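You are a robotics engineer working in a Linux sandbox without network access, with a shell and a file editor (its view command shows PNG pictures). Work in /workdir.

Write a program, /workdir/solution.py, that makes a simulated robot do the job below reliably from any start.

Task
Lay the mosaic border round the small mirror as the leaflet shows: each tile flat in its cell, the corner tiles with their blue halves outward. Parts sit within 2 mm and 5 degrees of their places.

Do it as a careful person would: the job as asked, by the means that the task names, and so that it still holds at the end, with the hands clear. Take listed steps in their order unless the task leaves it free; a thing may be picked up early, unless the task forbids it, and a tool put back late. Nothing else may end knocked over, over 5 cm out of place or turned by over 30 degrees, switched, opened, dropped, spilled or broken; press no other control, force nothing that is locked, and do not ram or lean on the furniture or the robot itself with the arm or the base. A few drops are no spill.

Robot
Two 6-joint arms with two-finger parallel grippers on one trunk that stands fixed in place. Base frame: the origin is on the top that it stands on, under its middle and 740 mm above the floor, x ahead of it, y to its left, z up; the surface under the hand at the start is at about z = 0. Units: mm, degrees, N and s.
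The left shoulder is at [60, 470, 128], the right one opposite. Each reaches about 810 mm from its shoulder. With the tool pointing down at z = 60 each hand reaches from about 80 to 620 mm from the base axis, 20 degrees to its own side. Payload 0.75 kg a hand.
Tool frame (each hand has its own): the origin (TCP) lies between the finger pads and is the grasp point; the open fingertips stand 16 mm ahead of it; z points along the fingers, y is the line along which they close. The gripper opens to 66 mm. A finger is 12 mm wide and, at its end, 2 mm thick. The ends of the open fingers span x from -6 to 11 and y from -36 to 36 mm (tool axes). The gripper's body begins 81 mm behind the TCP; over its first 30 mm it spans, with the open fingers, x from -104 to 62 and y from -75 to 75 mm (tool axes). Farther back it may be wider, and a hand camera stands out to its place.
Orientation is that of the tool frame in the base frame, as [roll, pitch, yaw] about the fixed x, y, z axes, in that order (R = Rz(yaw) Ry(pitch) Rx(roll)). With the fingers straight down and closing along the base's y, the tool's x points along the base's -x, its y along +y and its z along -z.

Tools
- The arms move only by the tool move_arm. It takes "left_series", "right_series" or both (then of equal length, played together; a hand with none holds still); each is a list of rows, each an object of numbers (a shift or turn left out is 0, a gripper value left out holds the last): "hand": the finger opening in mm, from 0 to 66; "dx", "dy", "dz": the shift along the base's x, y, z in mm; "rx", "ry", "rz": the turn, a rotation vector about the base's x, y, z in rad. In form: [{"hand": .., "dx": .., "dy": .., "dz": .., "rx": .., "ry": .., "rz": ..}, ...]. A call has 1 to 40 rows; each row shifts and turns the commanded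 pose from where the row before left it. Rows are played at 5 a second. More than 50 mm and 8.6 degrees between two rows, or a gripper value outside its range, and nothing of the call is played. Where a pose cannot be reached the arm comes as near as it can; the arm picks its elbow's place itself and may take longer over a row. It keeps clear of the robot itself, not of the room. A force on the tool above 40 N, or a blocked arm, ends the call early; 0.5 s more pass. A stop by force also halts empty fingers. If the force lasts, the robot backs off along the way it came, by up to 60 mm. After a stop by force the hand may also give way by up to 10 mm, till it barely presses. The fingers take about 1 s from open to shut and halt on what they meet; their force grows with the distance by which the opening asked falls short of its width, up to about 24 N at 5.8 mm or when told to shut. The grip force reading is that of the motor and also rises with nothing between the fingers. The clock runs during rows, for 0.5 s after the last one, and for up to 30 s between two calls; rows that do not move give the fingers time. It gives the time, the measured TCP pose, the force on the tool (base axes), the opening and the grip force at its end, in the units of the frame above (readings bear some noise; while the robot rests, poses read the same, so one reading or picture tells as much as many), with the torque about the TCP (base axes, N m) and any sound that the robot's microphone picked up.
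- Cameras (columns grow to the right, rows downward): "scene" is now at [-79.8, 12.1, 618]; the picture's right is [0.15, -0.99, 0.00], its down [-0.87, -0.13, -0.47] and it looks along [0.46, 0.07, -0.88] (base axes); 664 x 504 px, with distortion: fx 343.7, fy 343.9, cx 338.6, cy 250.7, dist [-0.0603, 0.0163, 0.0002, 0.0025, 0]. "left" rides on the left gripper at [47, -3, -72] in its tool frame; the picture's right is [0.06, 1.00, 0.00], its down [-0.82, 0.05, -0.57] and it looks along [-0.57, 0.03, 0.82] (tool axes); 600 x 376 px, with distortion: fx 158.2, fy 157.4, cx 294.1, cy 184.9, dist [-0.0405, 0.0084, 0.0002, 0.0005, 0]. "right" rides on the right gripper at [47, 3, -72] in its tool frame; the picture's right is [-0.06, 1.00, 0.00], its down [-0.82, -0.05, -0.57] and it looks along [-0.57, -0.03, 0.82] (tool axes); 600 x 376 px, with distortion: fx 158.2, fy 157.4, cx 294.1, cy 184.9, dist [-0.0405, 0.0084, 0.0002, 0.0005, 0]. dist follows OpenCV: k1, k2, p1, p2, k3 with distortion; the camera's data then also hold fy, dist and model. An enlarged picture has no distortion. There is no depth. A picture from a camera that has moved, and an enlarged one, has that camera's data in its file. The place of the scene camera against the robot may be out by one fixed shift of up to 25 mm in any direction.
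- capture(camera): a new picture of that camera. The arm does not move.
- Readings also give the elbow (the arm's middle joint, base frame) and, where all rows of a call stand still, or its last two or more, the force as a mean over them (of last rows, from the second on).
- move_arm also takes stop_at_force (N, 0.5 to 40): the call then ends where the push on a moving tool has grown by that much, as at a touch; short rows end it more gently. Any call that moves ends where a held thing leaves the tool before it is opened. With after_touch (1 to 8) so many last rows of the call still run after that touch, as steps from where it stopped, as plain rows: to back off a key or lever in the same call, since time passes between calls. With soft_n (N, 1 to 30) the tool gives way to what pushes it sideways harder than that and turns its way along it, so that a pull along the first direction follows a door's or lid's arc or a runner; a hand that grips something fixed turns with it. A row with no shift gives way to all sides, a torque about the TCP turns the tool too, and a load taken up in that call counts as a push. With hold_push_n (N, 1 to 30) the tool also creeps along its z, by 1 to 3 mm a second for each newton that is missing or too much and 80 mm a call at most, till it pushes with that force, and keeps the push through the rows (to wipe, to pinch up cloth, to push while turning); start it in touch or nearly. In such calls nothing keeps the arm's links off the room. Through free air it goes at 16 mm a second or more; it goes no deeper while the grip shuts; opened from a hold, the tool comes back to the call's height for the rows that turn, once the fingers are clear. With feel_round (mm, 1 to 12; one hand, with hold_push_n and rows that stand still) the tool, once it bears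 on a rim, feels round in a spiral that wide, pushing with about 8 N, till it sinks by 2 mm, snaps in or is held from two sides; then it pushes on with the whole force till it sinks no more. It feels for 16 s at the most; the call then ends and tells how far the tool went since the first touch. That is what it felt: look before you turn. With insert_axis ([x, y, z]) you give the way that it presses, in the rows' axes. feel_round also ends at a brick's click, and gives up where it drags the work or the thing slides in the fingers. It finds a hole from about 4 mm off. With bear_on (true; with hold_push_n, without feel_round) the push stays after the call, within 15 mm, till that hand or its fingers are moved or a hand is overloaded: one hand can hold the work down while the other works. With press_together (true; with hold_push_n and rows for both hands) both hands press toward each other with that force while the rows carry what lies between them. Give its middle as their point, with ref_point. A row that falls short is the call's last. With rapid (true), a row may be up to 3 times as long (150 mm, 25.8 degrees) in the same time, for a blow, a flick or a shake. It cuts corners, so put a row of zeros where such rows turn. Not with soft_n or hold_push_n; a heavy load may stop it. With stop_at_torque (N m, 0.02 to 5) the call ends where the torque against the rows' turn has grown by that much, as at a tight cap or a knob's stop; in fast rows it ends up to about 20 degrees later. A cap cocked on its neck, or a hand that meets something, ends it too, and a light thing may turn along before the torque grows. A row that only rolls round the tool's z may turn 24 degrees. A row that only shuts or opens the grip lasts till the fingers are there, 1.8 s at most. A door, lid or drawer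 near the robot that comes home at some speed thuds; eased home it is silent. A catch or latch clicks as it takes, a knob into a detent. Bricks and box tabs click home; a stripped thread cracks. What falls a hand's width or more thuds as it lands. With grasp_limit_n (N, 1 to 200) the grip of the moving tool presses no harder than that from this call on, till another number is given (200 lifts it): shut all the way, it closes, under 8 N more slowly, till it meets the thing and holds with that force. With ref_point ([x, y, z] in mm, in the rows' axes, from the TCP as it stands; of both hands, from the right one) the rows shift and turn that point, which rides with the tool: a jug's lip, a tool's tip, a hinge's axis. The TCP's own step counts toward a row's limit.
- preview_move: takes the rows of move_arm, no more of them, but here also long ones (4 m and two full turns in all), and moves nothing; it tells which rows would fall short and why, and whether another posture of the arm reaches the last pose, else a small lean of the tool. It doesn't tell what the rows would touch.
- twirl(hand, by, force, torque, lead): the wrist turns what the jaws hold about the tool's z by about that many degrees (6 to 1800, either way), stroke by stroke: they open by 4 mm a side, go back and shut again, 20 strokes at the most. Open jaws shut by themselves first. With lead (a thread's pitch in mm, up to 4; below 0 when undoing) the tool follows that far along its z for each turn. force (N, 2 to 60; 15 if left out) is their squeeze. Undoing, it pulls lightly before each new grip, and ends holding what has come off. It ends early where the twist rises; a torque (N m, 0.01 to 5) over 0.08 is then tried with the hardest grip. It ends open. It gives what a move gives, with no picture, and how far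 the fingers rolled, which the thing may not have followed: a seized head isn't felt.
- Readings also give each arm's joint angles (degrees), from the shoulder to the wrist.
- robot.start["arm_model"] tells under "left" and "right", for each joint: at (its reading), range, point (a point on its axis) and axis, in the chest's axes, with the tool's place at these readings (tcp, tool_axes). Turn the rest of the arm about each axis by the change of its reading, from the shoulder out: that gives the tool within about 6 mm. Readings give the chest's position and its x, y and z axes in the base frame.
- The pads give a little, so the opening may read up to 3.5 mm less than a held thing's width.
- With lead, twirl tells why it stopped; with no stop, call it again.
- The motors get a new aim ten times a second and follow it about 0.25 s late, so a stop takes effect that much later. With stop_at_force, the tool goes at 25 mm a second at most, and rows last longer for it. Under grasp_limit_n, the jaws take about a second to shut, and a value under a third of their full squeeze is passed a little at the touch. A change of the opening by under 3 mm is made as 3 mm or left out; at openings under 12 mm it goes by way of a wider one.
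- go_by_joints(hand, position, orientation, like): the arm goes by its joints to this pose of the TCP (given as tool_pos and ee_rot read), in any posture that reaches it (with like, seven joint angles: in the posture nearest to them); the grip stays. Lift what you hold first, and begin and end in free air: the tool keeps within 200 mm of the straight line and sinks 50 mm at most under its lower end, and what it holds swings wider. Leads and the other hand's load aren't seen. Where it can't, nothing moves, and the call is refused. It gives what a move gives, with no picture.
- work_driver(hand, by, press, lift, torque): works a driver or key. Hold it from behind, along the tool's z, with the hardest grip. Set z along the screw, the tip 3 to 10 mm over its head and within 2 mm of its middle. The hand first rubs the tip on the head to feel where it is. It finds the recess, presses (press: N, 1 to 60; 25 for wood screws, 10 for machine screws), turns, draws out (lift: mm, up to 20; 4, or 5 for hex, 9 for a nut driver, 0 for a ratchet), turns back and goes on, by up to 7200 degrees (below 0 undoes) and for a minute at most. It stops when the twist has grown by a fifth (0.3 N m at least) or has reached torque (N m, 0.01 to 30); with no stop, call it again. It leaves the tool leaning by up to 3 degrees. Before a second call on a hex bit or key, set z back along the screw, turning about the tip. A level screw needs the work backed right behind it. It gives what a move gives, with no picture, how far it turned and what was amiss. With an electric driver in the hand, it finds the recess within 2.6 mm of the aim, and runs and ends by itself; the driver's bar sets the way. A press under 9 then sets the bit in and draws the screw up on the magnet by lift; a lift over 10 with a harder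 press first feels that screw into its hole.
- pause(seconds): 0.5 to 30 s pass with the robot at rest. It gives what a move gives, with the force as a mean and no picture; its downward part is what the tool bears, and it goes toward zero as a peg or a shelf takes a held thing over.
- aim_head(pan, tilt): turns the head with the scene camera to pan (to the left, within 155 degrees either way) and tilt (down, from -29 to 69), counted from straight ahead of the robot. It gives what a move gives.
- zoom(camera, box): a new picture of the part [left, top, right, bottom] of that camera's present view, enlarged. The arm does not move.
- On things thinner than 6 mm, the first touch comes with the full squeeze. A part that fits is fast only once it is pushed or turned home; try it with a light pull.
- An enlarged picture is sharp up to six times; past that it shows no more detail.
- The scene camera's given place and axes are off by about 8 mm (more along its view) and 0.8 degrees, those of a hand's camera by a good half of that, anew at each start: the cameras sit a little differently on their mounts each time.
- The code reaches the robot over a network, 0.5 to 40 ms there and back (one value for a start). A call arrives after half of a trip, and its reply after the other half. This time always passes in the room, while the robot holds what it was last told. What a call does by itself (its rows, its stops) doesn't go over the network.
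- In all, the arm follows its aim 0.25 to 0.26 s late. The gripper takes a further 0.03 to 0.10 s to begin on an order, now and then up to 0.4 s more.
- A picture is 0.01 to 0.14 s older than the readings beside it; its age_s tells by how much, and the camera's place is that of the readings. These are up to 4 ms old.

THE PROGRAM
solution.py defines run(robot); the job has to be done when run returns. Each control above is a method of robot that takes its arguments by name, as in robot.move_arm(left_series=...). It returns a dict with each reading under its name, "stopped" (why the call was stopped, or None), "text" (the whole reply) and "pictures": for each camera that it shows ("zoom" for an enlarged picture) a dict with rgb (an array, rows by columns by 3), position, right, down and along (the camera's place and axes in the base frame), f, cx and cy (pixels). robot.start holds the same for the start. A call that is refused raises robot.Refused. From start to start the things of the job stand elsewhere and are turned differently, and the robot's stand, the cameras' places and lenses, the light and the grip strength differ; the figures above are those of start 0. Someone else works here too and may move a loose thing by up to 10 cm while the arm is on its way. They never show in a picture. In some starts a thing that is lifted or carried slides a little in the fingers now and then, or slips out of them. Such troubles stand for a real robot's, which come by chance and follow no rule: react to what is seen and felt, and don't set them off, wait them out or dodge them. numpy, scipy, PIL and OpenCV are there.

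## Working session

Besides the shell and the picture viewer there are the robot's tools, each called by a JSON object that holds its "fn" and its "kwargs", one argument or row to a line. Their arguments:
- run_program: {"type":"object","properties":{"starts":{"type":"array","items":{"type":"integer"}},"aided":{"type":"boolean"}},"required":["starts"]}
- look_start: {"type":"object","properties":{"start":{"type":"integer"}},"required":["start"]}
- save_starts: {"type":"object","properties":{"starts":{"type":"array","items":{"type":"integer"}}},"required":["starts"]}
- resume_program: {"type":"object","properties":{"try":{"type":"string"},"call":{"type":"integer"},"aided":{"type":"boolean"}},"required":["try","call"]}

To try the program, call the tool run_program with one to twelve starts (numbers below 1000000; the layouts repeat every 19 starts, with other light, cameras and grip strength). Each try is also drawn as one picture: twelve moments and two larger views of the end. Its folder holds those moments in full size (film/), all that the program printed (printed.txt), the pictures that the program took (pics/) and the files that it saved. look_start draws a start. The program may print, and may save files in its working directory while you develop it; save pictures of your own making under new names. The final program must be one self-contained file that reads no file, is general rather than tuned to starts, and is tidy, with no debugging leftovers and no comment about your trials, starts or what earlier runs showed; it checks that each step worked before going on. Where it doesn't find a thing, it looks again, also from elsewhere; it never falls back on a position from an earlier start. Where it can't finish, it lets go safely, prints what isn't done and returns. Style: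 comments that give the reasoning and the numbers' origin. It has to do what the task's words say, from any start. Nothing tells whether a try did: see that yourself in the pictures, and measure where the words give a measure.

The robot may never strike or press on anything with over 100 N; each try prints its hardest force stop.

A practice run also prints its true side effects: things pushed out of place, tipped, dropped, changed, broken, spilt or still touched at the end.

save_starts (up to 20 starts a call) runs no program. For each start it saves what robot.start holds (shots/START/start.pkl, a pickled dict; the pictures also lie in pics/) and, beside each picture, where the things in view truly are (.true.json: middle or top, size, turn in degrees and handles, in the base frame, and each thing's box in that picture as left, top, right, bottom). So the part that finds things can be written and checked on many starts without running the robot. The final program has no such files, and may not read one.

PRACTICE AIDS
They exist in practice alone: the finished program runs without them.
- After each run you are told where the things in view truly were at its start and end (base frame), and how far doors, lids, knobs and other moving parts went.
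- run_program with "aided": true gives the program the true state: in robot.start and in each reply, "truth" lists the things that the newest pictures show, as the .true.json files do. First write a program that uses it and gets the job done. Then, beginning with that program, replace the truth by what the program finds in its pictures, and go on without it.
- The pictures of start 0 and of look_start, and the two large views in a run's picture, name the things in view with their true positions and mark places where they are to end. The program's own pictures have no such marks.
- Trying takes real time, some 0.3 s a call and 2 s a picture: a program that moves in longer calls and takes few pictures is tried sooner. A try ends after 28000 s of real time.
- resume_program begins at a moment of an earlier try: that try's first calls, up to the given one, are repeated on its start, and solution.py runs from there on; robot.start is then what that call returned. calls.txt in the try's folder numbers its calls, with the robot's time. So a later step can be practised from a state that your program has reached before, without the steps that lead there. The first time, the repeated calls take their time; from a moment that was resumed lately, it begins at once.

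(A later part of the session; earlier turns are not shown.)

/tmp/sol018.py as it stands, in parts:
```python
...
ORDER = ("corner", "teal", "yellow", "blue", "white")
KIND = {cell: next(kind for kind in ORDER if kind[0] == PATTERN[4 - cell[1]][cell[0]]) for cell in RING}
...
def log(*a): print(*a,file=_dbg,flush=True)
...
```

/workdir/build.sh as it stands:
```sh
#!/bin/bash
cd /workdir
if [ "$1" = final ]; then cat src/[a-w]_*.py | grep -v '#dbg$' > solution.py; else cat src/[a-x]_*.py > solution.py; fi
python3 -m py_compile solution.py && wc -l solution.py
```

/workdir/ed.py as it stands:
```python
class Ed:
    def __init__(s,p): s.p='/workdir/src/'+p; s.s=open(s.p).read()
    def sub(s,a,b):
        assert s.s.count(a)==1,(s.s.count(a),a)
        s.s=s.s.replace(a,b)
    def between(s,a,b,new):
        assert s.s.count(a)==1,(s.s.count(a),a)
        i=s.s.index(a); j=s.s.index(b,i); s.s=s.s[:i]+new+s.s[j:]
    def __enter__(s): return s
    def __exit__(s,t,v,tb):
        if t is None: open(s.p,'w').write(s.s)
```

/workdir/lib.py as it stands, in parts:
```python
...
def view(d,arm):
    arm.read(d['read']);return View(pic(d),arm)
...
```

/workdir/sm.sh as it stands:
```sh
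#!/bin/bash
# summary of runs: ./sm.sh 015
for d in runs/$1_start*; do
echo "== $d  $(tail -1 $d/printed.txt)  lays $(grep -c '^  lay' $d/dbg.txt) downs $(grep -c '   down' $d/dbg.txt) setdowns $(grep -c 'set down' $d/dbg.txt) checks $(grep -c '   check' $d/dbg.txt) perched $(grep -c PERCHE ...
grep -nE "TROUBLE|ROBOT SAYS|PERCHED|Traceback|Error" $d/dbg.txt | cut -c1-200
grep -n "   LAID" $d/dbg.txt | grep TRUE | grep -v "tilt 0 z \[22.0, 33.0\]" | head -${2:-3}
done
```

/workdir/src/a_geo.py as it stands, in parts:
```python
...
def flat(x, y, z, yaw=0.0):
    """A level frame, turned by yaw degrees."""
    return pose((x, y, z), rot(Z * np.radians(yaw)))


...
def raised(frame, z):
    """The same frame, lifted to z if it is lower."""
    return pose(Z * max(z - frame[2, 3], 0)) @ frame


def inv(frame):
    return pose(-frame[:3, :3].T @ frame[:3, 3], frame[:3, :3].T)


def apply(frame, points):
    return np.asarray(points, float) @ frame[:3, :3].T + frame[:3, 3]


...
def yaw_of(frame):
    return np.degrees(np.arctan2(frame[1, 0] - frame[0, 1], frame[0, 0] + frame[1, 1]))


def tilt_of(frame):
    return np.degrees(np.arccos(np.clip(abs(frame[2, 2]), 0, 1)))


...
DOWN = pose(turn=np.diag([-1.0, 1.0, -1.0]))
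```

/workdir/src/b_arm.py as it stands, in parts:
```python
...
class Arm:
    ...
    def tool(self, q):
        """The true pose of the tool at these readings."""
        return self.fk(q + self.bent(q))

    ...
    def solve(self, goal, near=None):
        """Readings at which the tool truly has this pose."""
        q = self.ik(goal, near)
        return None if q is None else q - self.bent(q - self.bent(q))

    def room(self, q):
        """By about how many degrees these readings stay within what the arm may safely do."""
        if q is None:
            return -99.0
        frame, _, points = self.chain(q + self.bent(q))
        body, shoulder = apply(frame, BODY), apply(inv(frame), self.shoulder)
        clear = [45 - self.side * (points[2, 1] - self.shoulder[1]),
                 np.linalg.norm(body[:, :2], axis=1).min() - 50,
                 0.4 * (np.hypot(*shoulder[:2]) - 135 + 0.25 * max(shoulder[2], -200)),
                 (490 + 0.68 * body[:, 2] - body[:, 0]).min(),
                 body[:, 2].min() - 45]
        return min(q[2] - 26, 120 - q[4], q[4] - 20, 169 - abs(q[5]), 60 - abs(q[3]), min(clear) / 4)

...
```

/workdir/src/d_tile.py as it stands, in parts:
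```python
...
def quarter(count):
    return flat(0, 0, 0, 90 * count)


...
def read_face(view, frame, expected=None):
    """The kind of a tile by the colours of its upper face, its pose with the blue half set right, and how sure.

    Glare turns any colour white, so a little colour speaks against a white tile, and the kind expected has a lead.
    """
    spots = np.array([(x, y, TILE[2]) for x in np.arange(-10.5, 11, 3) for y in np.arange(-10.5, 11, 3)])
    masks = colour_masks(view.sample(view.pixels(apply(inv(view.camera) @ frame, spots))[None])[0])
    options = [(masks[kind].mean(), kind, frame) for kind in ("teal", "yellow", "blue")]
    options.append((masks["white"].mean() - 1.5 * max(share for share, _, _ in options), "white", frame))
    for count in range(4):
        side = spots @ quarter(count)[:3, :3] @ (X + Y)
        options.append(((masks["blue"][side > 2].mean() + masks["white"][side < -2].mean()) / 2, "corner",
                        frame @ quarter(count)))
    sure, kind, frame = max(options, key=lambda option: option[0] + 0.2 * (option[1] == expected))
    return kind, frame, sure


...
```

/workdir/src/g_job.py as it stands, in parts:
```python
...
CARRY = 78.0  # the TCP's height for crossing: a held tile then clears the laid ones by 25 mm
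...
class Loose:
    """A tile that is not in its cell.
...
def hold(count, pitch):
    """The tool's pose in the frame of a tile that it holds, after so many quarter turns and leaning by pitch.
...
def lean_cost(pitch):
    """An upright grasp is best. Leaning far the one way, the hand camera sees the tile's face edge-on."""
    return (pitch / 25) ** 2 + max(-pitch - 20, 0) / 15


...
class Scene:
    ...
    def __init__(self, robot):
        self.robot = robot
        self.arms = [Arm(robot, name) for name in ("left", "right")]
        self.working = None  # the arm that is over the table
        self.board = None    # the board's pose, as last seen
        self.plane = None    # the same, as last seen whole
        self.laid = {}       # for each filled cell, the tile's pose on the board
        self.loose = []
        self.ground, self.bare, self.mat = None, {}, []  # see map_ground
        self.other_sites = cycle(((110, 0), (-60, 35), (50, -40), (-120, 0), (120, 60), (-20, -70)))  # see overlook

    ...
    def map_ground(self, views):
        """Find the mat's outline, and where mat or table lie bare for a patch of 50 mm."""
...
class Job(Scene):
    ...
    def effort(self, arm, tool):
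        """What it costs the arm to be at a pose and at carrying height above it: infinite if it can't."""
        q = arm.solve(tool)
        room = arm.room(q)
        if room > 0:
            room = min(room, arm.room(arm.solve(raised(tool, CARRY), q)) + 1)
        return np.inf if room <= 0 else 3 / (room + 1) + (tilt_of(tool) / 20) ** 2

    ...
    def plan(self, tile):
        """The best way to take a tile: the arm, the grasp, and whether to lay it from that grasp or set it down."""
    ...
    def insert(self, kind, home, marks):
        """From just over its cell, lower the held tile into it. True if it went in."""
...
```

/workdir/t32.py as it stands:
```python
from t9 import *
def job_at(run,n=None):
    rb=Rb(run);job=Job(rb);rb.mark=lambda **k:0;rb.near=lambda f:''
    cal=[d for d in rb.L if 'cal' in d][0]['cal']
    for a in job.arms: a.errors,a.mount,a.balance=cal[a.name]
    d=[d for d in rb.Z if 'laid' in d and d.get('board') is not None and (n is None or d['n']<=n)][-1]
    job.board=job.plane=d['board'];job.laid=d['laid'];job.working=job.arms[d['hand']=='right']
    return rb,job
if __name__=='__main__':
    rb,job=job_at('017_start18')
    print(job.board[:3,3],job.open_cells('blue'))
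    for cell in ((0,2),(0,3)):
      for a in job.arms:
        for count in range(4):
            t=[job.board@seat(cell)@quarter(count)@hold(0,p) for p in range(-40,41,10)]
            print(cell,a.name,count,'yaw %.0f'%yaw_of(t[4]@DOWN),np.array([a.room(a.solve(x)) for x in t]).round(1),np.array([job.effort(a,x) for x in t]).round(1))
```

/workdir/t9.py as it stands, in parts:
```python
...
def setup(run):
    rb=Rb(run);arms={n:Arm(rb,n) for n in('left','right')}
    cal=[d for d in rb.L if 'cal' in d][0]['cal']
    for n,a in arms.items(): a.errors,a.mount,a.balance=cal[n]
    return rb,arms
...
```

```bash
cd /workdir && cat > /tmp/e2.py <<'EOF'
import sys; sys.path.insert(0,'/workdir')
from ed import Ed
with Ed('d_tile.py') as e:
    e.sub('''        options.append(((masks["blue"][side > 2].mean() + masks["white"][side < -2].mean()) / 2, "corner",
                        frame @ quarter(count)))
''','''        halves = (masks["blue"][side > 2].mean() + masks["white"][side < -2].mean()) / 2
        options.append((halves - (masks["teal"] | masks["yellow"]).mean(), "corner", frame @ quarter(count)))
''')
EOF
python3 /tmp/e2.py; cat > t47.py <<'EOF'
# read_face regression on near views
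from t9 import *
import os,collections
def one(run):
    rb,arms=setup(run);out=[]
    Zs=rb.Z
    for i,d in enumerate(Zs):
        if d['kind']=='held':
            p=Zs[i-1];v=view(p,arms[p['hand']]);k,f,s=read_face(v,p['frame']);out.append((d['tkind'],'tile',k,s,run,p['n']))
            v=view(d,arms[d['hand']]);k,f,s=read_face(v,v.arm.tool(v.q)@d['held']);out.append((d['tkind'],'held',k,s,run,d['n']))
        if d['kind']=='laid' and 'board' in d and d['cell'] in d['laid']:
            v=view(d,arms[d['hand']]);k,f,s=read_face(v,d['board']@d['laid'][d['cell']]);out.append((KIND[d['cell']],'laid',k,s,run,d['n']))
    return out
if __name__=='__main__':
    from multiprocessing import Pool
    runs=sys.argv[1:] or sorted(r for r in os.listdir('runs') if r[:3]>='017' and os.path.exists(f'runs/{r}/log.pkl'))
    R=sum(Pool(2).map(one,runs),[])
    for k in ORDER:
        for w in('tile','held','laid'):
            r=[x for x in R if x[:2]==(k,w)];print(k,w,len(r),dict(collections.Counter(x[2] for x in r)),np.percentile([x[3] for x in r],[0,2,10,50]))
    for x in R:
        if x[0]!=x[2] or x[3]<.55: print(x)
EOF
python3 t47.py;  python3 t42.py | grep -E "WRONG|MISS"| cut -c1-260
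```

```text
corner tile 58 {'corner': 58} [0.75 0.84 1.   1.  ]
corner held 58 {'corner': 58} [0.73 0.84 1.   1.  ]
corner laid 128 {'corner': 126, 'blue': 2} [0.56 0.79 0.99 1.  ]
teal tile 51 {'teal': 51} [0.81 0.81 0.95 1.  ]
teal held 51 {'teal': 51} [0.73 0.77 0.91 1.  ]
teal laid 120 {'teal': 120} [0.8  0.88 0.95 1.  ]
yellow tile 55 {'yellow': 55} [0.66 0.74 0.82 1.  ]
yellow held 55 {'yellow': 55} [0.72 0.72 0.78 1.  ]
yellow laid 116 {'yellow': 116} [0.61 0.73 0.95 1.  ]
blue tile 72 {'blue': 72} [0.8  0.82 0.95 1.  ]
blue held 72 {'blue': 72} [0.75 0.78 0.94 1.  ]
blue laid 134 {'blue': 133, 'corner': 1} [0.72 0.79 0.94 1.  ]
white tile 23 {'white': 23} [1. 1. 1. 1.]
white held 23 {'white': 23} [1. 1. 1. 1.]
white laid 40 {'white': 40} [0.75 0.95 1.   1.  ]
('blue', 'laid', 'corner', np.float64(0.8214285714285714), '017_start10', 833)
('corner', 'laid', 'blue', np.float64(0.5625), '017_start18', 119)
('corner', 'laid', 'blue', np.float64(0.5625), '018_start18', 115)
016_start10 truth 15 votes 35 | MISS corner [454.0, 339.0, 13.0] | false yellow[ 185. -160.]2.0 white[ 246. -287.]2.0 blue[ 236. -188.]2.0 white[191. -26.]0.8
017_start10 truth 15 votes 35 | MISS corner [454.0, 339.0, 13.0] | false blue[ 237. -187.]2.0 yellow[ 183. -160.]2.0 white[ 248. -286.]2.0 white[191. -25.]0.9
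017_start18 truth 15 votes 31 | WRONG corner [382.0, -215.0, 16.0] as blue 1.2 | false yellow[370. -18.]4.0 blue[ 243. -225.]1.9
```

```bash
cd /workdir && cat > t48.py <<'EOF'
from t32 import *
import os,time
for run in sorted(r for r in os.listdir('runs') if r[:3]>='017' and os.path.exists(f'runs/{r}/log.pkl')):
    rb,job=job_at(run,200);arms={a.name:a for a in job.arms}
    first=[d['n'] for d in rb.Z if d['kind']=='tile'][0];cal=[d['n'] for d in rb.L if 'cal' in d][0]
    job.map_ground([view(d,arms[d['hand']]) for d in rb.Z if cal<d['n']<first and d['kind']=='survey'][:6])
rb,job=job_at('018_start13',200);job.laid={}
for a in job.arms:
  for yaw,out in((0,0),(0,110),(35,-60),(-40,50),(0,-120),(60,120),(-70,-20)):
    print(a.name,out,yaw,[round(a.room(a.solve(flat(x,a.side*(y+out),270,a.side*yaw)@DOWN)),1) for x,y in((410, 230), (300, 150), (200, 190))])
a=job.arms[0]
for fr in [d['frame'] for d in rb.Z if d['kind']=='tile' and np.hypot(*(d['frame'][:2,3]-(193,389)))<15][:3]:
    t=Loose('corner',fr,3);job.loose=[t];print(fr[:3,3],tilt_of(fr));arm,g,_=job.plan(t);print(arm.room(arm.solve(fr@g)),apply(inv(fr@g),arm.shoulder))
EOF
python3 t48.py
```

```text
  mat [340.  10.] [237. 645.] 0.0
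  mat [283.  58.] [239. 647.] 0.4
  mat [334.  11.] [241. 651.] 0.5
  mat [327.   6.] [648. 240.] 90.0
  mat [336.   9.] [648. 240.] 90.0
  mat [333.  11.] [238. 648.] 0.5
  mat [336.  60.] [239. 650.] 0.4
  mat [288.  56.] [651. 240.] 90.0
  mat [330.  11.] [239. 647.] 0.5
  mat [334.   9.] [240. 649.] 0.4
  mat [333.  11.] [239. 646.] 0.4
  mat [336.   9.] [648. 240.] 90.0
left 0 0 [np.float64(16.0), np.float64(18.2), np.float64(14.7)]
left 110 0 [np.float64(18.0), np.float64(14.8), np.float64(-3.5)]
left -60 35 [np.float64(11.0), np.float64(12.9), np.float64(20.2)]
left 50 -40 [np.float64(18.3), np.float64(20.5), np.float64(5.2)]
left -120 0 [-99.0, -99.0, np.float64(16.1)]
left 120 60 [np.float64(17.2), np.float64(13.6), np.float64(-4.5)]
left -20 -70 [np.float64(14.7), np.float64(16.8), np.float64(18.9)]
right 0 0 [np.float64(16.6), np.float64(18.8), np.float64(14.6)]
right 110 0 [np.float64(17.9), np.float64(14.7), np.float64(-3.5)]
right -60 35 [np.float64(11.6), np.float64(13.5), np.float64(20.8)]
right 50 -40 [np.float64(18.9), np.float64(21.0), np.float64(5.2)]
right -120 0 [-99.0, -99.0, np.float64(16.7)]
right 120 60 [np.float64(17.2), np.float64(13.6), np.float64(-4.5)]
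right -20 -70 [np.float64(15.3), np.float64(17.4), np.float64(18.8)]
[196.64 385.01  14.85] 0.0
  plan left 1.5 True tool yaw 178 tilt 10
2.154682234232222 [-155.54  -79.21  -72.02]
[198.76 386.75  13.26] 34.30270124081599
  plan left 8.3 False tool yaw -6 tilt 35
0.3646207709113 [163.57  -3.76 -99.87]
[196.81 385.16  14.82] 8.537736462515939e-07
  plan left 1.6 True tool yaw 180 tilt 10
2.1209782527081953 [-152.3   -84.89  -72.61]
```

```bash
cd /workdir && cat > t49.py <<'EOF'
from t32 import *
rb,job=job_at('018_start13',200);job.laid={};a=job.arms[0]
fr=[d['frame'] for d in rb.Z if d['kind']=='tile' and np.hypot(*(d['frame'][:2,3]-(193,389)))<15][1]
print(fr)
for count in range(4):
  for pitch in range(-90,91,10):
    t=fr@hold(count,pitch)
    if tilt_of(t)<45 and t[2,2]<0:
        q=a.solve(t);s=apply(inv(t),a.shoulder)
        print(count,pitch,'tilt %.0f yaw %.0f room %.1f up %.1f eff %.1f lean %.1f'%(tilt_of(t),yaw_of(t@DOWN),a.room(q),a.room(a.solve(raised(t,CARRY),q)),job.effort(a,t),lean_cost(pitch)),'margin %.0f'%(np.hypot(*s[:2])-135+.25*s[2]),None if q is None else q.round())
EOF
python3 t49.py; grep -n -B3 -A3 "fell short" runs/018_start13/dbg.txt | cut -c1-150 | head -60
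```

```text
[[  0.06  -1.     0.   198.76]
 [  0.82   0.05   0.56 386.75]
 [ -0.56  -0.03   0.83  13.26]
 [  0.     0.     0.     1.  ]]
0 -70 tilt 36 yaw 88 room 2.4 up 3.8 eff 4.1 lean 11.2 margin 46 [ 58.  -0. 143. -23.  70. 158.]
0 -60 tilt 26 yaw 88 room 3.3 up 3.2 eff 2.4 lean 8.4 margin 33 [ 54.  -8. 147. -21.  63. 152.]
0 -50 tilt 16 yaw 87 room 1.9 up -0.7 eff 3.0 lean 6.0 margin 19 [ 47. -16. 151. -16.  57. 142.]
0 -40 tilt 6 yaw 87 room 0.5 up -3.8 eff inf lean 3.9 margin 5 [ 38. -22. 155.  -9.  51. 128.]
0 -30 tilt 5 yaw 87 room -0.9 up -2.0 eff inf lean 2.1 margin -9 [ 26. -26. 158.   3.  47. 108.]
0 -20 tilt 14 yaw 87 room -1.9 up -0.1 eff inf lean 0.6 margin -19 [ 12. -28. 160.  18.  47.  83.]
0 -10 tilt 24 yaw 87 room -2.6 up -0.8 eff inf lean 0.2 margin -26 [ -3. -25. 161.  32.  51.  59.]
0 0 tilt 34 yaw 87 room -3.3 up -1.3 eff inf lean 0.0 margin -27 [-16. -17. 162.  40.  56.  39.]
0 10 tilt 44 yaw 86 room -9.5 up -1.5 eff inf lean 0.2 margin -23 [-26.  -8. 161.  45.  62.  23.]
1 -30 tilt 43 yaw 167 room -3.3 up 3.6 eff inf lean 2.1 margin 45 [ -4.   4. 143.  26.  72. 144.]
1 -20 tilt 38 yaw 170 room 0.1 up 2.4 eff 6.4 lean 0.6 margin 25 [ -7.  -3. 149.  30.  66. 140.]
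1 -10 tilt 35 yaw 174 room -0.0 up 0.6 eff inf lean 0.2 margin -0 [-11. -11. 156.  34.  61. 135.]
1 0 tilt 34 yaw 177 room -2.9 up -1.5 eff inf lean 0.0 margin -29 [-15. -18. 162.  40.  56. 129.]
1 10 tilt 36 yaw 180 room -6.1 up -3.9 eff inf lean 0.2 margin -61 [-21. -26. 169.  47.  53. 122.]
1 20 tilt 40 yaw -177 room -9.6 up -6.5 eff inf lean 0.6 margin -96 [-28. -34. 175.  54.  52. 112.]
2 -10 tilt 44 yaw -94 room -2.4 up -1.5 eff inf lean 0.2 margin -24 [ -25.   -9.  161.   45.   62. -155.]
2 0 tilt 34 yaw -93 room -2.7 up -1.3 eff inf lean 0.0 margin -27 [ -15.  -18.  162.   40.   56. -140.]
2 10 tilt 24 yaw -93 room -2.5 up -0.8 eff inf lean 0.2 margin -25 [  -1.  -25.  161.   32.   50. -119.]
2 20 tilt 14 yaw -93 room -1.8 up -0.0 eff inf lean 0.6 margin -18 [ 13. -28. 160.  18.  47. -95.]
2 30 tilt 5 yaw -93 room -0.7 up -2.5 eff inf lean 1.4 margin -7 [ 27. -26. 157.   3.  47. -70.]
2 40 tilt 6 yaw -93 room 0.7 up -3.8 eff inf lean 2.6 margin 7 [ 39. -21. 154.  -9.  51. -51.]
2 50 tilt 16 yaw -93 room 2.1 up -0.3 eff 2.4 lean 4.0 margin 21 [ 48. -15. 151. -16.  57. -37.]
2 60 tilt 26 yaw -92 room 1.9 up 3.5 eff 2.7 lean 5.8 margin 36 [ 54.  -7. 147. -21.  63. -28.]
2 70 tilt 36 yaw -92 room -4.2 up 4.1 eff inf lean 7.8 margin 49 [ 59.   1. 143. -23.  70. -21.]
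3 -20 tilt 40 yaw 3 room -9.2 up -6.2 eff inf lean 0.6 margin -92 [-27. -33. 175.  55.  52. -67.]
3 -10 tilt 36 yaw -0 room -5.7 up -3.5 eff inf lean 0.2 margin -57 [-20. -25. 168.  47.  53. -58.]
3 0 tilt 34 yaw -3 room -2.5 up -1.1 eff inf lean 0.0 margin -25 [-15. -18. 161.  40.  56. -50.]
3 10 tilt 35 yaw -6 room 0.4 up 1.0 eff 5.3 lean 0.2 margin 4 [-11. -10. 155.  35.  61. -44.]
3 20 tilt 38 yaw -10 room -1.5 up 2.7 eff inf lean 0.6 margin 29 [ -7.  -3. 149.  30.  66. -40.]
3 30 tilt 43 yaw -13 room -6.3 up 4.0 eff inf lean 1.4 margin 49 [ -4.   5. 143.  26.  72. -36.]
75-   tile corner [198.76 386.75  13.26] yaw 86.6 tilt 34.3 borne 0.87 sure 1.00 TRUE two-colour d 6 tilt 33 z [0.0, 25.0]
76-  plan left 4.6 False tool yaw -93 tilt 14
77-ROBOT SAYS 131 None | 2.5] / right_elbow: [106.8, -461.1, 429.9] / left joints allow a turn about the tool's z of: [0.0, -110.0] / chest position: 
78:TROUBLE the arm fell short call 132
79-corner [ 356.93 -166.98   14.85] call 135
80-  plan right 0.3 True tool yaw 87 tilt 0
81-   tile corner [ 357.07 -166.54   13.85] yaw 88.5 tilt 0.4 borne 0.96 sure 1.00 TRUE two-colour d 4 tilt 0 z [10.0, 21.0]
--
110-  plan left 5.6 False tool yaw 87 tilt 14
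111-   tile corner [198.61 387.09  13.3 ] yaw 86.6 tilt 34.0 borne 0.90 sure 1.00 TRUE two-colour d 6 tilt 33 z [0.0, 25.0]
112-ROBOT SAYS 172 None | 2.2] / right_elbow: [100.8, -462.1, 431.0] / left joints allow a turn about the tool's z of: [30.0, -80.0] / chest position:
113:TROUBLE the arm fell short call 173
114-corner [509.67 -81.38  14.85] call 176
115-  plan right 1.4 True tool yaw -180 tilt 10
116-TROUBLE the tile isn't where it was call 179
--
168-  plan left 6.6 False tool yaw -93 tilt 14
169-   tile corner [198.78 386.89  14.39] yaw 86.2 tilt 31.4 borne 0.98 sure 1.00 TRUE two-colour d 6 tilt 33 z [0.0, 25.0]
170-ROBOT SAYS 268 None | 2.1] / right_elbow: [102.9, -461.9, 430.9] / left joints allow a turn about the tool's z of: [0.0, -120.0] / chest position:
171:TROUBLE the arm fell short call 269
172-   board [287.66  54.85  23.55] -90.5 0.4 (286, 295)
173-  loose blue [335. 299.] 7.0 TRUE blue d 5 tilt 0 z [10.0, 21.0]
174-  loose blue [289. 277.] 5.0 TRUE blue d 4 tilt 0 z [10.0, 21.0]
--
192-   tile corner [198.75 386.94  12.85] yaw 86.8 tilt 34.2 borne 0.86 sure 1.00 TRUE two-colour d 6 tilt 33 z [0.0, 25.0]
193-  plan left 7.4 False tool yaw 87 tilt 14
194-ROBOT SAYS 316 None | 2.4] / right_elbow: [102.9, -461.9, 430.9] / left joints allow a turn about the tool's z of: [20.0, -90.0] / chest position:
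195:TROUBLE the arm fell short call 317
196-   board [287.54  54.96  23.61] -90.5 0.4 (278, 294)
197-  loose blue [335. 299.] 7.0 TRUE blue d 5 tilt 0 z [10.0, 21.0]
198-  loose blue [289. 276.] 5.0 TRUE blue d 5 tilt 0 z [10.0, 21.0]
--
215-  plan left 8.6 False tool yaw -93 tilt 14
216-   tile corner [198.85 386.81  14.01] yaw 86.3 tilt 29.5 borne 0.98 sure 1.00 TRUE two-colour d 6 tilt 33 z [0.0, 25.0]
217-ROBOT SAYS 366 None | 2.4] / right_elbow: [103.9, -462.1, 430.8] / left joints allow a turn about the tool's z of: [0.0, -120.0] / chest position:
218:TROUBLE the arm fell short call 367
219-   board [287.31  54.78  23.43] -90.5 0.4 (285, 297)
220-  loose blue [334. 299.] 7.0 TRUE blue d 4 tilt 0 z [10.0, 21.0]
221-  loose blue [289. 277.] 5.0 TRUE blue d 4 tilt 0 z [10.0, 21.0]
--
289-  plan left 9.2 False tool yaw 87 tilt 13
290-   tile corner [198.87 386.88  13.27] yaw 86.7 tilt 34.1 borne 0.90 sure 1.00 TRUE two-colour d 6 tilt 33 z [0.0, 25.0]
291-ROBOT SAYS 513 None | 11.8] / right_elbow: [102.0, -462.0, 431.0] / left joints allow a turn about the tool's z of: [0.0, -80.0] / chest position:
292:TROUBLE the arm fell short call 514
293-   board [287.87  54.7   23.6 ] -90.5 0.3 (283, 296)
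294-  loose blue [335. 298.] 7.0 TRUE blue d 5 tilt 0 z [10.0, 21.0]
295-  loose blue [289. 277.] 5.0 TRUE blue d 5 tilt 0 z [10.0, 21.0]
--
313-ROBOT SAYS 561 None | .4] / right_elbow: [103.7, -461.9, 431.0] / left joints allow a turn about the tool's z of: [80.0, -260.0] / chest position:
314-   tile corner [198.92 386.59  14.27] yaw 86.6 tilt 31.3 borne 0.98 sure 1.00 TRUE two-colour d 6 tilt 33 z [0.0, 25.0]
315-ROBOT SAYS 563 None | .4] / right_elbow: [103.7, -461.9, 431.0] / left joints allow a turn about the tool's z of: [80.0, -260.0] / chest position:
316:TROUBLE the arm fell short call 564
317-   board [287.76  54.49  23.58] -90.6 0.4 (286, 295)
318-  loose blue [334. 299.] 7.0 TRUE blue d 4 tilt 0 z [10.0, 21.0]
319-  loose blue [289. 276.] 5.0 TRUE blue d 5 tilt 0 z [10.0, 21.0]
--
359-  plan left 11.2 False tool yaw 87 tilt 13
360-   tile corner [198.63 386.97  13.53] yaw 86.7 tilt 34.2 borne 0.90 sure 1.00 TRUE two-colour d 6 tilt 33 z [0.0, 25.0]
361-ROBOT SAYS 660 None | 2.3] / right_elbow: [103.9, -461.9, 431.0] / left joints allow a turn about the tool's z of: [30.0, -80.0] / chest position:
362:TROUBLE the arm fell short call 661
```

```bash
cd /workdir && sed -i 's/np.hypot(\*shoulder\[:2\]) - 135/np.hypot(*shoulder[:2]) - 140/' src/b_arm.py && sed -i 's/cycle(((110, 0), (-60, 35), (50, -40), (-120, 0), (120, 60), (-20, -70)))/cycle(((80, 0), (-60, 35), (50, -40), (-20, -70), (80, 60)))/' src/g_job.py && ./build.sh
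```

```text
1658 solution.py
```

{"fn": "run_program", "kwargs": {
  "starts": [13,11,15,16,17],
  "aided": true
}}

```text
start 13: the program ran to its end; ended at 1398 s after 1137 calls; force stops 0; side effects: none; picture: runs/020_start13/film.png
truly, at the start (base frame, mm): small mirror board middle [285.0, 58.0, 17.0], turned -90.0 degrees; two-colour corner tile middle [159.0, 306.0, 13.0], turned -23.0 degrees; two-colour corner tile middle [355.0, -163.0, 16.0], turned -91.0 degrees; two-colour corner tile middle [343.0, -97.0, 16.0], turned -111.0 degrees; two-colour corner tile middle [193.0, 389.0, 12.0], turned -94.0 degrees; teal mosaic tile middle [260.0, 232.0, 16.0], turned -66.0 degrees; blue mosaic tile middle [393.0, -108.0, 16.0], turned 113.0 degrees; teal mosaic tile middle [371.0, -233.0, 16.0], turned 90.0 degrees; yellow mosaic tile middle [124.0, 155.0, 6.0], turned -19.0 degrees; blue mosaic tile middle [331.0, 302.0, 16.0], turned -83.0 degrees; white mosaic tile middle [345.0, 223.0, 16.0], turned -41.0 degrees; teal mosaic tile middle [204.0, -255.0, 16.0], turned 75.0 degrees; blue mosaic tile middle [285.0, 279.0, 16.0], turned -86.0 degrees; teal mosaic tile middle [133.0, 217.0, 6.0], turned -100.0 degrees; yellow mosaic tile middle [212.0, -74.0, 16.0], turned 59.0 degrees; blue mosaic tile middle [201.0, -198.0, 16.0], turned -176.0 degrees
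truly, at the end (base frame, mm): small mirror board middle [285.0, 58.0, 17.0], turned -90.0 degrees; two-colour corner tile middle [347.0, 136.0, 28.0], turned 180.0 degrees; two-colour corner tile middle [347.0, -20.0, 28.0], turned 90.0 degrees; two-colour corner tile middle [222.0, -20.0, 28.0], turned 0.0 degrees; two-colour corner tile middle [222.0, 136.0, 28.0], turned -90.0 degrees; teal mosaic tile middle [223.0, 12.0, 28.0], turned -90.0 degrees; yellow mosaic tile middle [315.0, -19.0, 28.0], turned -180.0 degrees; blue mosaic tile middle [284.0, -20.0, 28.0], turned 0.0 degrees; teal mosaic tile middle [223.0, 104.0, 28.0], turned 90.0 degrees; yellow mosaic tile middle [254.0, 136.0, 28.0], turned 180.0 degrees; blue mosaic tile middle [223.0, 43.0, 28.0], turned 180.0 degrees; white mosaic tile middle [254.0, -19.0, 28.0], turned 180.0 degrees; teal mosaic tile middle [347.0, 105.0, 28.0], turned -90.0 degrees; yellow mosaic tile middle [347.0, 43.0, 28.0], turned 0.0 degrees; blue mosaic tile middle [346.0, 74.0, 28.0], turned 0.0 degrees; teal mosaic tile middle [346.0, 12.0, 28.0], turned -90.0 degrees
The border is laid.

start 11: the program ran to its end; ended at 867 s after 776 calls; force stops 0; side effects: none; picture: runs/020_start11/film.png
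truly, at the start (base frame, mm): small mirror board middle [335.0, 58.0, 17.0], turned -90.0 degrees; two-colour corner tile middle [390.0, 371.0, 16.0], turned 73.0 degrees; two-colour corner tile middle [450.0, -5.0, 16.0], turned -78.0 degrees; two-colour corner tile middle [361.0, -147.0, 16.0], turned -86.0 degrees; two-colour corner tile middle [315.0, 382.0, 16.0], turned -64.0 degrees; teal mosaic tile middle [418.0, 272.0, 16.0], turned -11.0 degrees; yellow mosaic tile middle [444.0, 342.0, 16.0], turned 32.0 degrees; blue mosaic tile middle [405.0, -97.0, 16.0], turned 172.0 degrees; teal mosaic tile middle [329.0, -202.0, 16.0], turned -98.0 degrees; yellow mosaic tile middle [227.0, 214.0, 16.0], turned -143.0 degrees; blue mosaic tile middle [198.0, 299.0, 6.0], turned 2.0 degrees; white mosaic tile middle [405.0, 213.0, 16.0], turned 7.0 degrees; teal mosaic tile middle [443.0, -181.0, 16.0], turned 11.0 degrees; yellow mosaic tile middle [221.0, 72.0, 16.0], turned 171.0 degrees; blue mosaic tile middle [348.0, 229.0, 16.0], turned 139.0 degrees; teal mosaic tile middle [148.0, 37.0, 6.0], turned 94.0 degrees
truly, at the end (base frame, mm): small mirror board middle [335.0, 58.0, 17.0], turned -90.0 degrees; two-colour corner tile middle [273.0, -19.0, 28.0], turned 0.0 degrees; two-colour corner tile middle [273.0, 136.0, 28.0], turned -90.0 degrees; two-colour corner tile middle [396.0, -20.0, 28.0], turned 90.0 degrees; two-colour corner tile middle [397.0, 136.0, 28.0], turned -180.0 degrees; teal mosaic tile middle [272.0, 104.0, 28.0], turned 0.0 degrees; yellow mosaic tile middle [397.0, 42.0, 28.0], turned -180.0 degrees; blue mosaic tile middle [335.0, -19.0, 28.0], turned 90.0 degrees; teal mosaic tile middle [397.0, 11.0, 28.0], turned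 0.0 degrees; yellow mosaic tile middle [273.0, 73.0, 28.0], turned 0.0 degrees; blue mosaic tile middle [273.0, 43.0, 28.0], turned -90.0 degrees; white mosaic tile middle [304.0, -19.0, 28.0], turned 90.0 degrees; teal mosaic tile middle [273.0, 12.0, 28.0], turned 90.0 degrees; yellow mosaic tile middle [304.0, 136.0, 28.0], turned 180.0 degrees; blue mosaic tile middle [397.0, 74.0, 28.0], turned -180.0 degrees; teal mosaic tile middle [396.0, 104.0, 28.0], turned 180.0 degrees
The border is laid.

start 15: the program ran to its end; ended at 1380 s after 1149 calls; force stops 1, the hardest at 50 N; side effects: none; picture: runs/020_start15/film.png
truly, at the start (base frame, mm): small mirror board middle [292.0, 19.0, 17.0], turned -20.0 degrees; two-colour corner tile middle [452.0, 257.0, 16.0], turned -168.0 degrees; two-colour corner tile middle [405.0, -213.0, 16.0], turned -91.0 degrees; two-colour corner tile middle [328.0, -191.0, 16.0], turned 6.0 degrees; two-colour corner tile middle [261.0, 343.0, 12.0], turned -79.0 degrees; teal mosaic tile middle [405.0, 229.0, 16.0], turned 88.0 degrees; yellow mosaic tile middle [347.0, 338.0, 13.0], turned -14.0 degrees; blue mosaic tile middle [429.0, -161.0, 16.0], turned -62.0 degrees; teal mosaic tile middle [448.0, -294.0, 16.0], turned -179.0 degrees; yellow mosaic tile middle [130.0, 157.0, 6.0], turned -2.0 degrees; blue mosaic tile middle [200.0, 259.0, 11.0], turned 105.0 degrees; white mosaic tile middle [420.0, 183.0, 16.0], turned 93.0 degrees; teal mosaic tile middle [207.0, -264.0, 12.0], turned -53.0 degrees; yellow mosaic tile middle [218.0, -142.0, 16.0], turned -170.0 degrees; blue mosaic tile middle [335.0, 229.0, 16.0], turned -86.0 degrees; teal mosaic tile middle [305.0, 162.0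, 16.0], turned -157.0 degrees
truly, at the end (base frame, mm): small mirror board middle [292.0, 19.0, 17.0], turned -21.0 degrees; two-colour corner tile middle [240.0, 104.0, 28.0], turned -111.0 degrees; two-colour corner tile middle [342.0, -67.0, 28.0], turned 70.0 degrees; two-colour corner tile middle [197.0, -13.0, 28.0], turned -20.0 degrees; two-colour corner tile middle [386.0, 50.0, 28.0], turned 160.0 degrees; teal mosaic tile middle [270.0, 93.0, 28.0], turned -21.0 degrees; yellow mosaic tile middle [327.0, 72.0, 28.0], turned 70.0 degrees; blue mosaic tile middle [284.0, -45.0, 28.0], turned 160.0 degrees; teal mosaic tile middle [313.0, -56.0, 28.0], turned 69.0 degrees; yellow mosaic tile middle [375.0, 20.0, 28.0], turned 69.0 degrees; blue mosaic tile middle [219.0, 45.0, 28.0], turned -111.0 degrees; white mosaic tile middle [230.0, 75.0, 28.0], turned -110.0 degrees; teal mosaic tile middle [226.0, -24.0, 28.0], turned -20.0 degrees; yellow mosaic tile middle [208.0, 16.0, 28.0], turned -20.0 degrees; blue mosaic tile middle [299.0, 83.0, 28.0], turned 69.0 degrees; teal mosaic tile middle [357.0, 60.0, 28.0], turned 160.0 degrees
The border is laid.

start 16: the program ran to its end; ended at 971 s after 809 calls; force stops 0; side effects: none; picture: runs/020_start16/film.png
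truly, at the start (base frame, mm): small mirror board middle [335.0, 8.0, 17.0], turned -90.0 degrees; two-colour corner tile middle [377.0, 300.0, 16.0], turned 78.0 degrees; two-colour corner tile middle [405.0, -213.0, 16.0], turned -91.0 degrees; two-colour corner tile middle [335.0, -213.0, 16.0], turned -81.0 degrees; two-colour corner tile middle [238.0, 318.0, 16.0], turned 54.0 degrees; teal mosaic tile middle [405.0, 229.0, 16.0], turned 88.0 degrees; yellow mosaic tile middle [462.0, 299.0, 13.0], turned 17.0 degrees; blue mosaic tile middle [417.0, -135.0, 16.0], turned 33.0 degrees; teal mosaic tile middle [449.0, -297.0, 16.0], turned 20.0 degrees; yellow mosaic tile middle [174.0, -109.0, 6.0], turned -167.0 degrees; blue mosaic tile middle [238.0, 193.0, 16.0], turned -165.0 degrees; white mosaic tile middle [419.0, 182.0, 16.0], turned -46.0 degrees; teal mosaic tile middle [208.0, -235.0, 13.0], turned 157.0 degrees; yellow mosaic tile middle [335.0, -124.0, 16.0], turned -18.0 degrees; blue mosaic tile middle [335.0, 229.0, 16.0], turned -86.0 degrees; teal mosaic tile middle [133.0, -28.0, 6.0], turned 77.0 degrees
truly, at the end (base frame, mm): small mirror board middle [335.0, 8.0, 17.0], turned -90.0 degrees; two-colour corner tile middle [397.0, 86.0, 28.0], turned -180.0 degrees; two-colour corner tile middle [397.0, -69.0, 28.0], turned 90.0 degrees; two-colour corner tile middle [273.0, -70.0, 28.0], turned 0.0 degrees; two-colour corner tile middle [272.0, 86.0, 28.0], turned -90.0 degrees; teal mosaic tile middle [397.0, 54.0, 28.0], turned -90.0 degrees; yellow mosaic tile middle [398.0, -8.0, 28.0], turned -90.0 degrees; blue mosaic tile middle [335.0, -69.0, 28.0], turned 90.0 degrees; teal mosaic tile middle [397.0, -39.0, 28.0],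 turned -180.0 degrees; yellow mosaic tile middle [273.0, 24.0, 28.0], turned 0.0 degrees; blue mosaic tile middle [335.0, 86.0, 28.0], turned 0.0 degrees; white mosaic tile middle [366.0, 85.0, 28.0], turned 91.0 degrees; teal mosaic tile middle [273.0, 54.0, 28.0], turned 180.0 degrees; yellow mosaic tile middle [365.0, -70.0, 28.0], turned -180.0 degrees; blue mosaic tile middle [273.0, -8.0, 28.0], turned 90.0 degrees; teal mosaic tile middle [272.0, -39.0, 28.0], turned 0.0 degrees
The border is laid.

start 17: the program ran to its end; ended at 926 s after 815 calls; force stops 0; side effects: none; picture: runs/020_start17/film.png
truly, at the start (base frame, mm): small mirror board middle [335.0, 8.0, 17.0], turned -90.0 degrees; two-colour corner tile middle [439.0, 286.0, 16.0], turned 121.0 degrees; two-colour corner tile middle [405.0, -213.0, 16.0], turned -91.0 degrees; two-colour corner tile middle [309.0, -198.0, 16.0], turned -100.0 degrees; two-colour corner tile middle [217.0, 204.0, 16.0], turned 75.0 degrees; teal mosaic tile middle [405.0, 229.0, 16.0], turned 88.0 degrees; yellow mosaic tile middle [323.0, 332.0, 16.0], turned -6.0 degrees; blue mosaic tile middle [448.0, -42.0, 16.0], turned 80.0 degrees; teal mosaic tile middle [466.0, -242.0, 11.0], turned 170.0 degrees; yellow mosaic tile middle [160.0, 72.0, 6.0], turned 54.0 degrees; blue mosaic tile middle [450.0, 342.0, 12.0], turned -16.0 degrees; white mosaic tile middle [438.0, 177.0, 16.0], turned -111.0 degrees; teal mosaic tile middle [303.0, -293.0, 16.0], turned 150.0 degrees; blue mosaic tile middle [335.0, 229.0, 16.0], turned -86.0 degrees; teal mosaic tile middle [301.0, 174.0, 16.0], turned 94.0 degrees; yellow mosaic tile middle [210.0, 63.0, 14.0], turned 172.0 degrees
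truly, at the end (base frame, mm): small mirror board middle [335.0, 8.0, 17.0], turned -90.0 degrees; two-colour corner tile middle [272.0, 86.0, 28.0], turned -90.0 degrees; two-colour corner tile middle [396.0, -70.0, 28.0], turned 90.0 degrees; two-colour corner tile middle [273.0, -69.0, 28.0], turned 0.0 degrees; two-colour corner tile middle [396.0, 86.0, 28.0], turned 180.0 degrees; teal mosaic tile middle [272.0, -38.0, 28.0], turned 90.0 degrees; yellow mosaic tile middle [304.0, 86.0, 28.0], turned -180.0 degrees; blue mosaic tile middle [273.0, -7.0, 28.0], turned 90.0 degrees; teal mosaic tile middle [273.0, 54.0, 28.0], turned -180.0 degrees; blue mosaic tile middle [334.0, 86.0, 28.0], turned -90.0 degrees; white mosaic tile middle [366.0, 86.0, 28.0], turned 0.0 degrees; teal mosaic tile middle [397.0, -39.0, 28.0], turned 0.0 degrees; yellow mosaic tile middle [366.0, -69.0, 28.0], turned -180.0 degrees; blue mosaic tile middle [398.0, 23.0, 28.0], turned -90.0 degrees; teal mosaic tile middle [396.0, 55.0, 28.0], turned -180.0 degrees; yellow mosaic tile middle [397.0, -7.0, 28.0], turned 90.0 degrees
The border is laid.
```

```bash
cd /workdir && ./sm.sh 020
```

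```text
== runs/020_start11  The border is laid.  lays 18 downs 26 setdowns 2 checks 24 perched 0
== runs/020_start13  The border is laid.  lays 18 downs 20 setdowns 7 checks 23 perched 0
94:TROUBLE the tile isn't where it was call 143
99:TROUBLE the tile isn't where it was call 148
102:TROUBLE the tile isn't where it was call 151
105:TROUBLE the tile isn't where it was call 154
108:TROUBLE the tile isn't where it was call 158
165:TROUBLE the tile isn't where it was call 245
192:TROUBLE the tile isn't where it was call 292
195:TROUBLE the tile isn't where it was call 296
198:TROUBLE the tile isn't where it was call 299
221:TROUBLE the tile isn't where it was call 333
245:TROUBLE the tile isn't where it was call 380
270:ROBOT SAYS 430 None | 6] / right_elbow: [103.9, -461.0, 431.1] / left joints allow a turn about the tool's z of: [130.0, -170.0] / chest position: [0.1, 0.1, 127.9] / chest axes: [[1.0, 0.0, 0.0],
272:TROUBLE the tile isn't in the fingers call 438
295:TROUBLE the tile isn't where it was call 472
814:TROUBLE the tile isn't where it was call 1062
== runs/020_start15  The border is laid.  lays 18 downs 33 setdowns 4 checks 20 perched 0
323:TROUBLE the tile isn't where it was call 449
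363:TROUBLE the tile isn't where it was call 494
377:TROUBLE the tile isn't where it was call 515
501:TROUBLE the tile isn't where it was call 673
506:TROUBLE the tile isn't where it was call 679
536:TROUBLE the tile isn't where it was call 707
542:ROBOT SAYS 713 stopped in row 3 (left hand): the force on the tool passed its limit at 50 N (the readings are from after the stop); the commanded pose is now the measured one | 
543:TROUBLE stopped in row 3 (left hand): the force on the tool passed its limit at 50 N (the readings are from after the stop); the commanded pose is now the measured one call 714
554:TROUBLE the tile isn't where it was call 736
562:TROUBLE the tile isn't where it was call 747
573:TROUBLE the tile isn't where it was call 767
578:TROUBLE the tile isn't where it was call 773
682:TROUBLE the tile isn't where it was call 898
== runs/020_start16  The border is laid.  lays 18 downs 21 setdowns 2 checks 23 perched 0
280:TROUBLE the tile isn't where it was call 343
381:TROUBLE the tile isn't where it was call 459
475:TROUBLE a place is out of reach call 580
== runs/020_start17  The border is laid.  lays 18 downs 21 setdowns 4 checks 22 perched 0
555:TROUBLE the tile is of another kind call 684
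```

View /workdir/runs/020_start15/film.png

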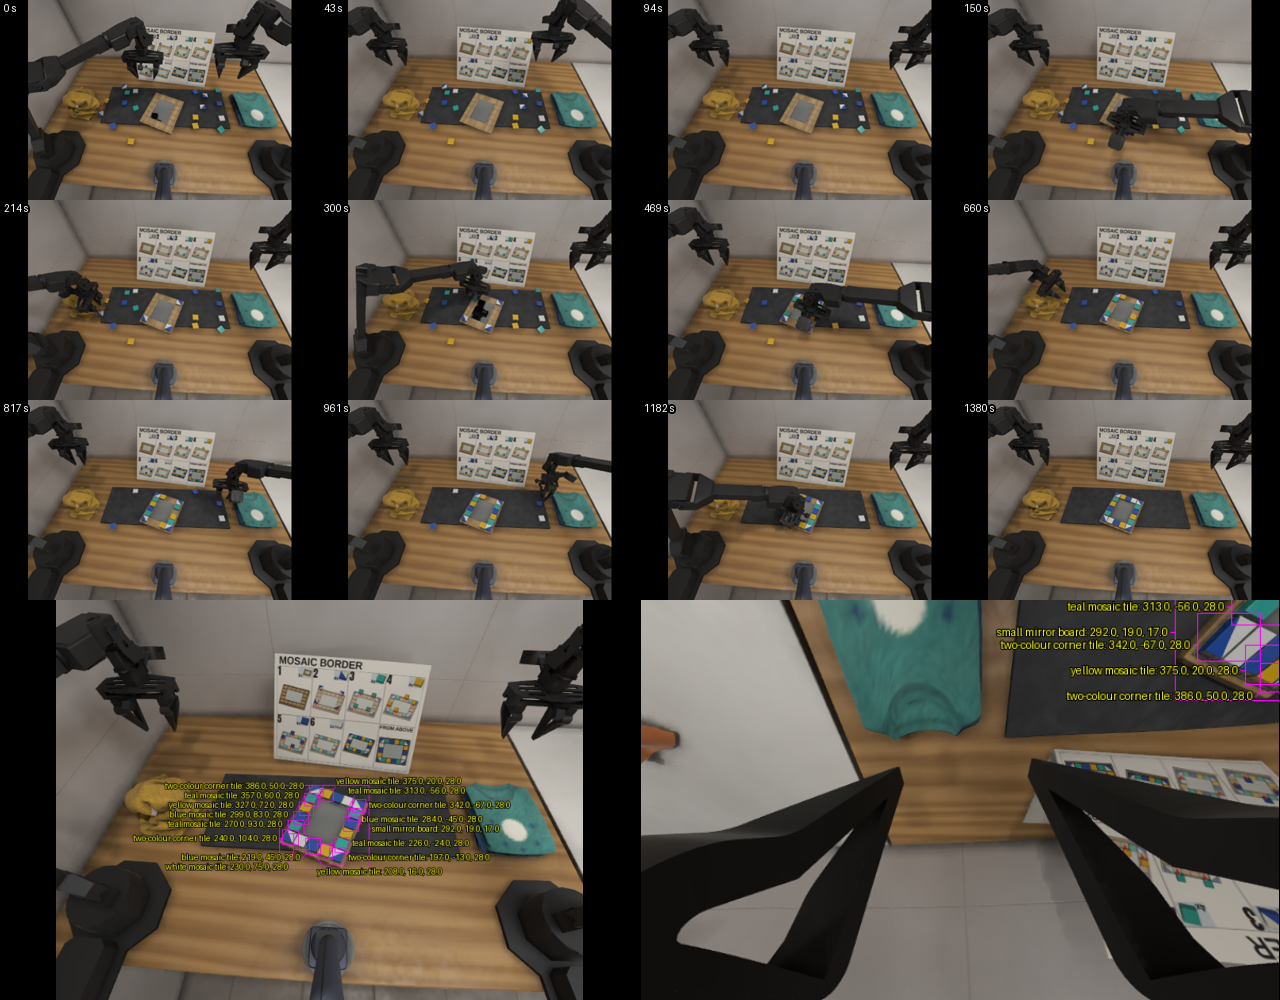

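```bash
cd /workdir && sed -n '85,112p;158,166p;186,199p;217,222p;241,246p;264,312p' runs/020_start13/dbg.txt | grep -v "  loose" | cut -c1-170
```

```text
   lie (5, 0) [ 0.4  -0.4  -0.21] yaw 0.0 tilt 0.8 0.96 corner 0.98
   board change [-0.28 -0.33 -0.99] [-0.11 -0.4  -0.03] z -0.6 120 120
   lie (5, 0) [ 0.09 -0.13  0.35] yaw 0.2 tilt 0.2 0.96 corner 1.00
   check (5, 0) [ 0.41 -0.4  -0.04] yaw 0.0 tilt 0.2 True True TRUE two-colour d 4 tilt 0 z [22.0, 33.0]
   LAID (5, 0) TRUE two-colour d 4 tilt 0 z [22.0, 33.0]
corner [162.23 304.21  14.99] call 138
  plan left 1.9 True tool yaw -104 tilt 10
   tile corner [164.1  302.62  12.82] yaw 159.5 tilt 26.1 borne 0.95 sure 1.00 TRUE two-colour d 6 tilt 28 z [0.0, 26.0]
  plan left 9.5 False tool yaw -108 tilt 31
TROUBLE the tile isn't where it was call 143
corner [196.67 385.6   14.99] call 144
  plan left 2.4 True tool yaw -180 tilt 10
   tile corner [198.23 386.52  12.31] yaw 86.7 tilt 33.3 borne 0.93 sure 1.00 TRUE two-colour d 6 tilt 33 z [0.0, 25.0]
  plan left 8.8 False tool yaw -6 tilt 34
TROUBLE the tile isn't where it was call 148
corner [164.1  302.62  12.82] call 149
  plan left 9.5 False tool yaw -108 tilt 31
TROUBLE the tile isn't where it was call 151
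corner [198.23 386.52  12.31] call 152
  plan left 10.8 False tool yaw -6 tilt 34
TROUBLE the tile isn't where it was call 154
corner [ 477.12 -160.68   14.99] call 155
  plan right 3.1 True tool yaw -3 tilt 20
TROUBLE the tile isn't where it was call 158
   board [288.42  54.15  23.46] -90.4 0.4 (269, 299)
  mat [287.  55.] [651. 240.] 89.6
   lie (0, 4) [-0.35  0.04  0.03] yaw -0.4 tilt 0.5 0.97 corner 1.00
   check (0, 4) [-0.26 -0.08  0.13] yaw -0.3 tilt 0.5 True True TRUE two-colour d 6 tilt 0 z [22.0, 33.0]
   LAID (0, 4) TRUE two-colour d 6 tilt 0 z [22.0, 33.0]
corner [196.64 386.05  14.46] call 241
  plan left 2.4 True tool yaw 178 tilt 10
   tile corner [198.18 386.58  12.14] yaw 86.8 tilt 33.2 borne 0.93 sure 1.00 TRUE two-colour d 6 tilt 33 z [0.0, 25.0]
  plan left 12.8 False tool yaw -6 tilt 34
TROUBLE the tile isn't where it was call 245
   board [287.94  54.92  23.73] -90.5 0.4 (285, 294)
corner [197.13 385.19  14.73] call 287
  plan left 2.6 True tool yaw 177 tilt 10
   tile corner [198.19 386.59  11.96] yaw 86.8 tilt 33.1 borne 0.93 sure 1.00 TRUE two-colour d 6 tilt 33 z [0.0, 25.0]
  plan left 14.8 False tool yaw -6 tilt 34
TROUBLE the tile isn't where it was call 292
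corner [521.41 -74.93  14.73] call 293
  plan right 4.9 False tool yaw 177 tilt 10
TROUBLE the tile isn't where it was call 296
corner [ 489.3  -149.3    14.73] call 297
  plan right 3.6 False tool yaw -178 tilt 0
TROUBLE the tile isn't where it was call 299
   board [288.38  54.46  23.61] -90.4 0.5 (278, 293)
corner [197.01 385.3   14.61] call 328
  plan left 2.6 True tool yaw -179 tilt 10
   tile corner [198.19 386.44  12.28] yaw 86.8 tilt 33.2 borne 0.93 sure 1.00 TRUE two-colour d 6 tilt 33 z [0.0, 25.0]
  plan left 16.8 False tool yaw -6 tilt 34
TROUBLE the tile isn't where it was call 333
   board [287.89  54.87  23.6 ] -90.4 0.4 (281, 293)
corner [196.23 386.1   14.6 ] call 375
  plan left 2.7 True tool yaw -178 tilt 10
   tile corner [198.1  386.52  12.27] yaw 86.8 tilt 33.2 borne 0.93 sure 1.00 TRUE two-colour d 6 tilt 33 z [0.0, 25.0]
  plan left 18.8 False tool yaw -6 tilt 34
TROUBLE the tile isn't where it was call 380
   board [287.56  54.91  23.3 ] -90.4 0.4 (286, 295)
corner [197.12 385.18  14.3 ] call 422
  plan left 2.6 True tool yaw 177 tilt 10
   tile corner [198.47 386.59  12.03] yaw 86.8 tilt 33.2 borne 0.93 sure 1.00 TRUE two-colour d 6 tilt 33 z [0.0, 25.0]
  plan left 19.1 False tool yaw -93 tilt 17
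   tile corner [199.17 386.05  13.66] yaw 86.9 tilt 33.9 borne 0.90 sure 1.00 TRUE two-colour d 7 tilt 33 z [0.0, 25.0]
   again [199.44 385.98  13.21] yaw 86.9 tilt 33.6 borne 0.90
ROBOT SAYS 430 None | 6] / right_elbow: [103.9, -461.0, 431.1] / left joints allow a turn about the tool's z of: [130.0, -170.0] / chest position: [0.1, 0.1, 127.9] / che
   gripped 0.0 off [  3.62  -0.19 -11.3 ]
TROUBLE the tile isn't in the fingers call 438
   board [287.74  54.63  23.41] -90.4 0.4 (316, 326)
  mat [287.  54.] [649. 240.] 89.6
corner [205.47 389.53  14.41] call 468
  plan left 2.7 True tool yaw 79 tilt 0
   tile corner [207.99 390.82  12.39] yaw 76.8 tilt 24.0 borne 0.90 sure 1.00 TRUE two-colour d 7 tilt 23 z [0.0, 23.0]
  plan left 6.1 False tool yaw 165 tilt 24
TROUBLE the tile isn't where it was call 472
   board [287.56  55.13  23.29] -90.4 0.5 (284, 295)
  mat [287.  55.] [651. 240.] 89.6
```

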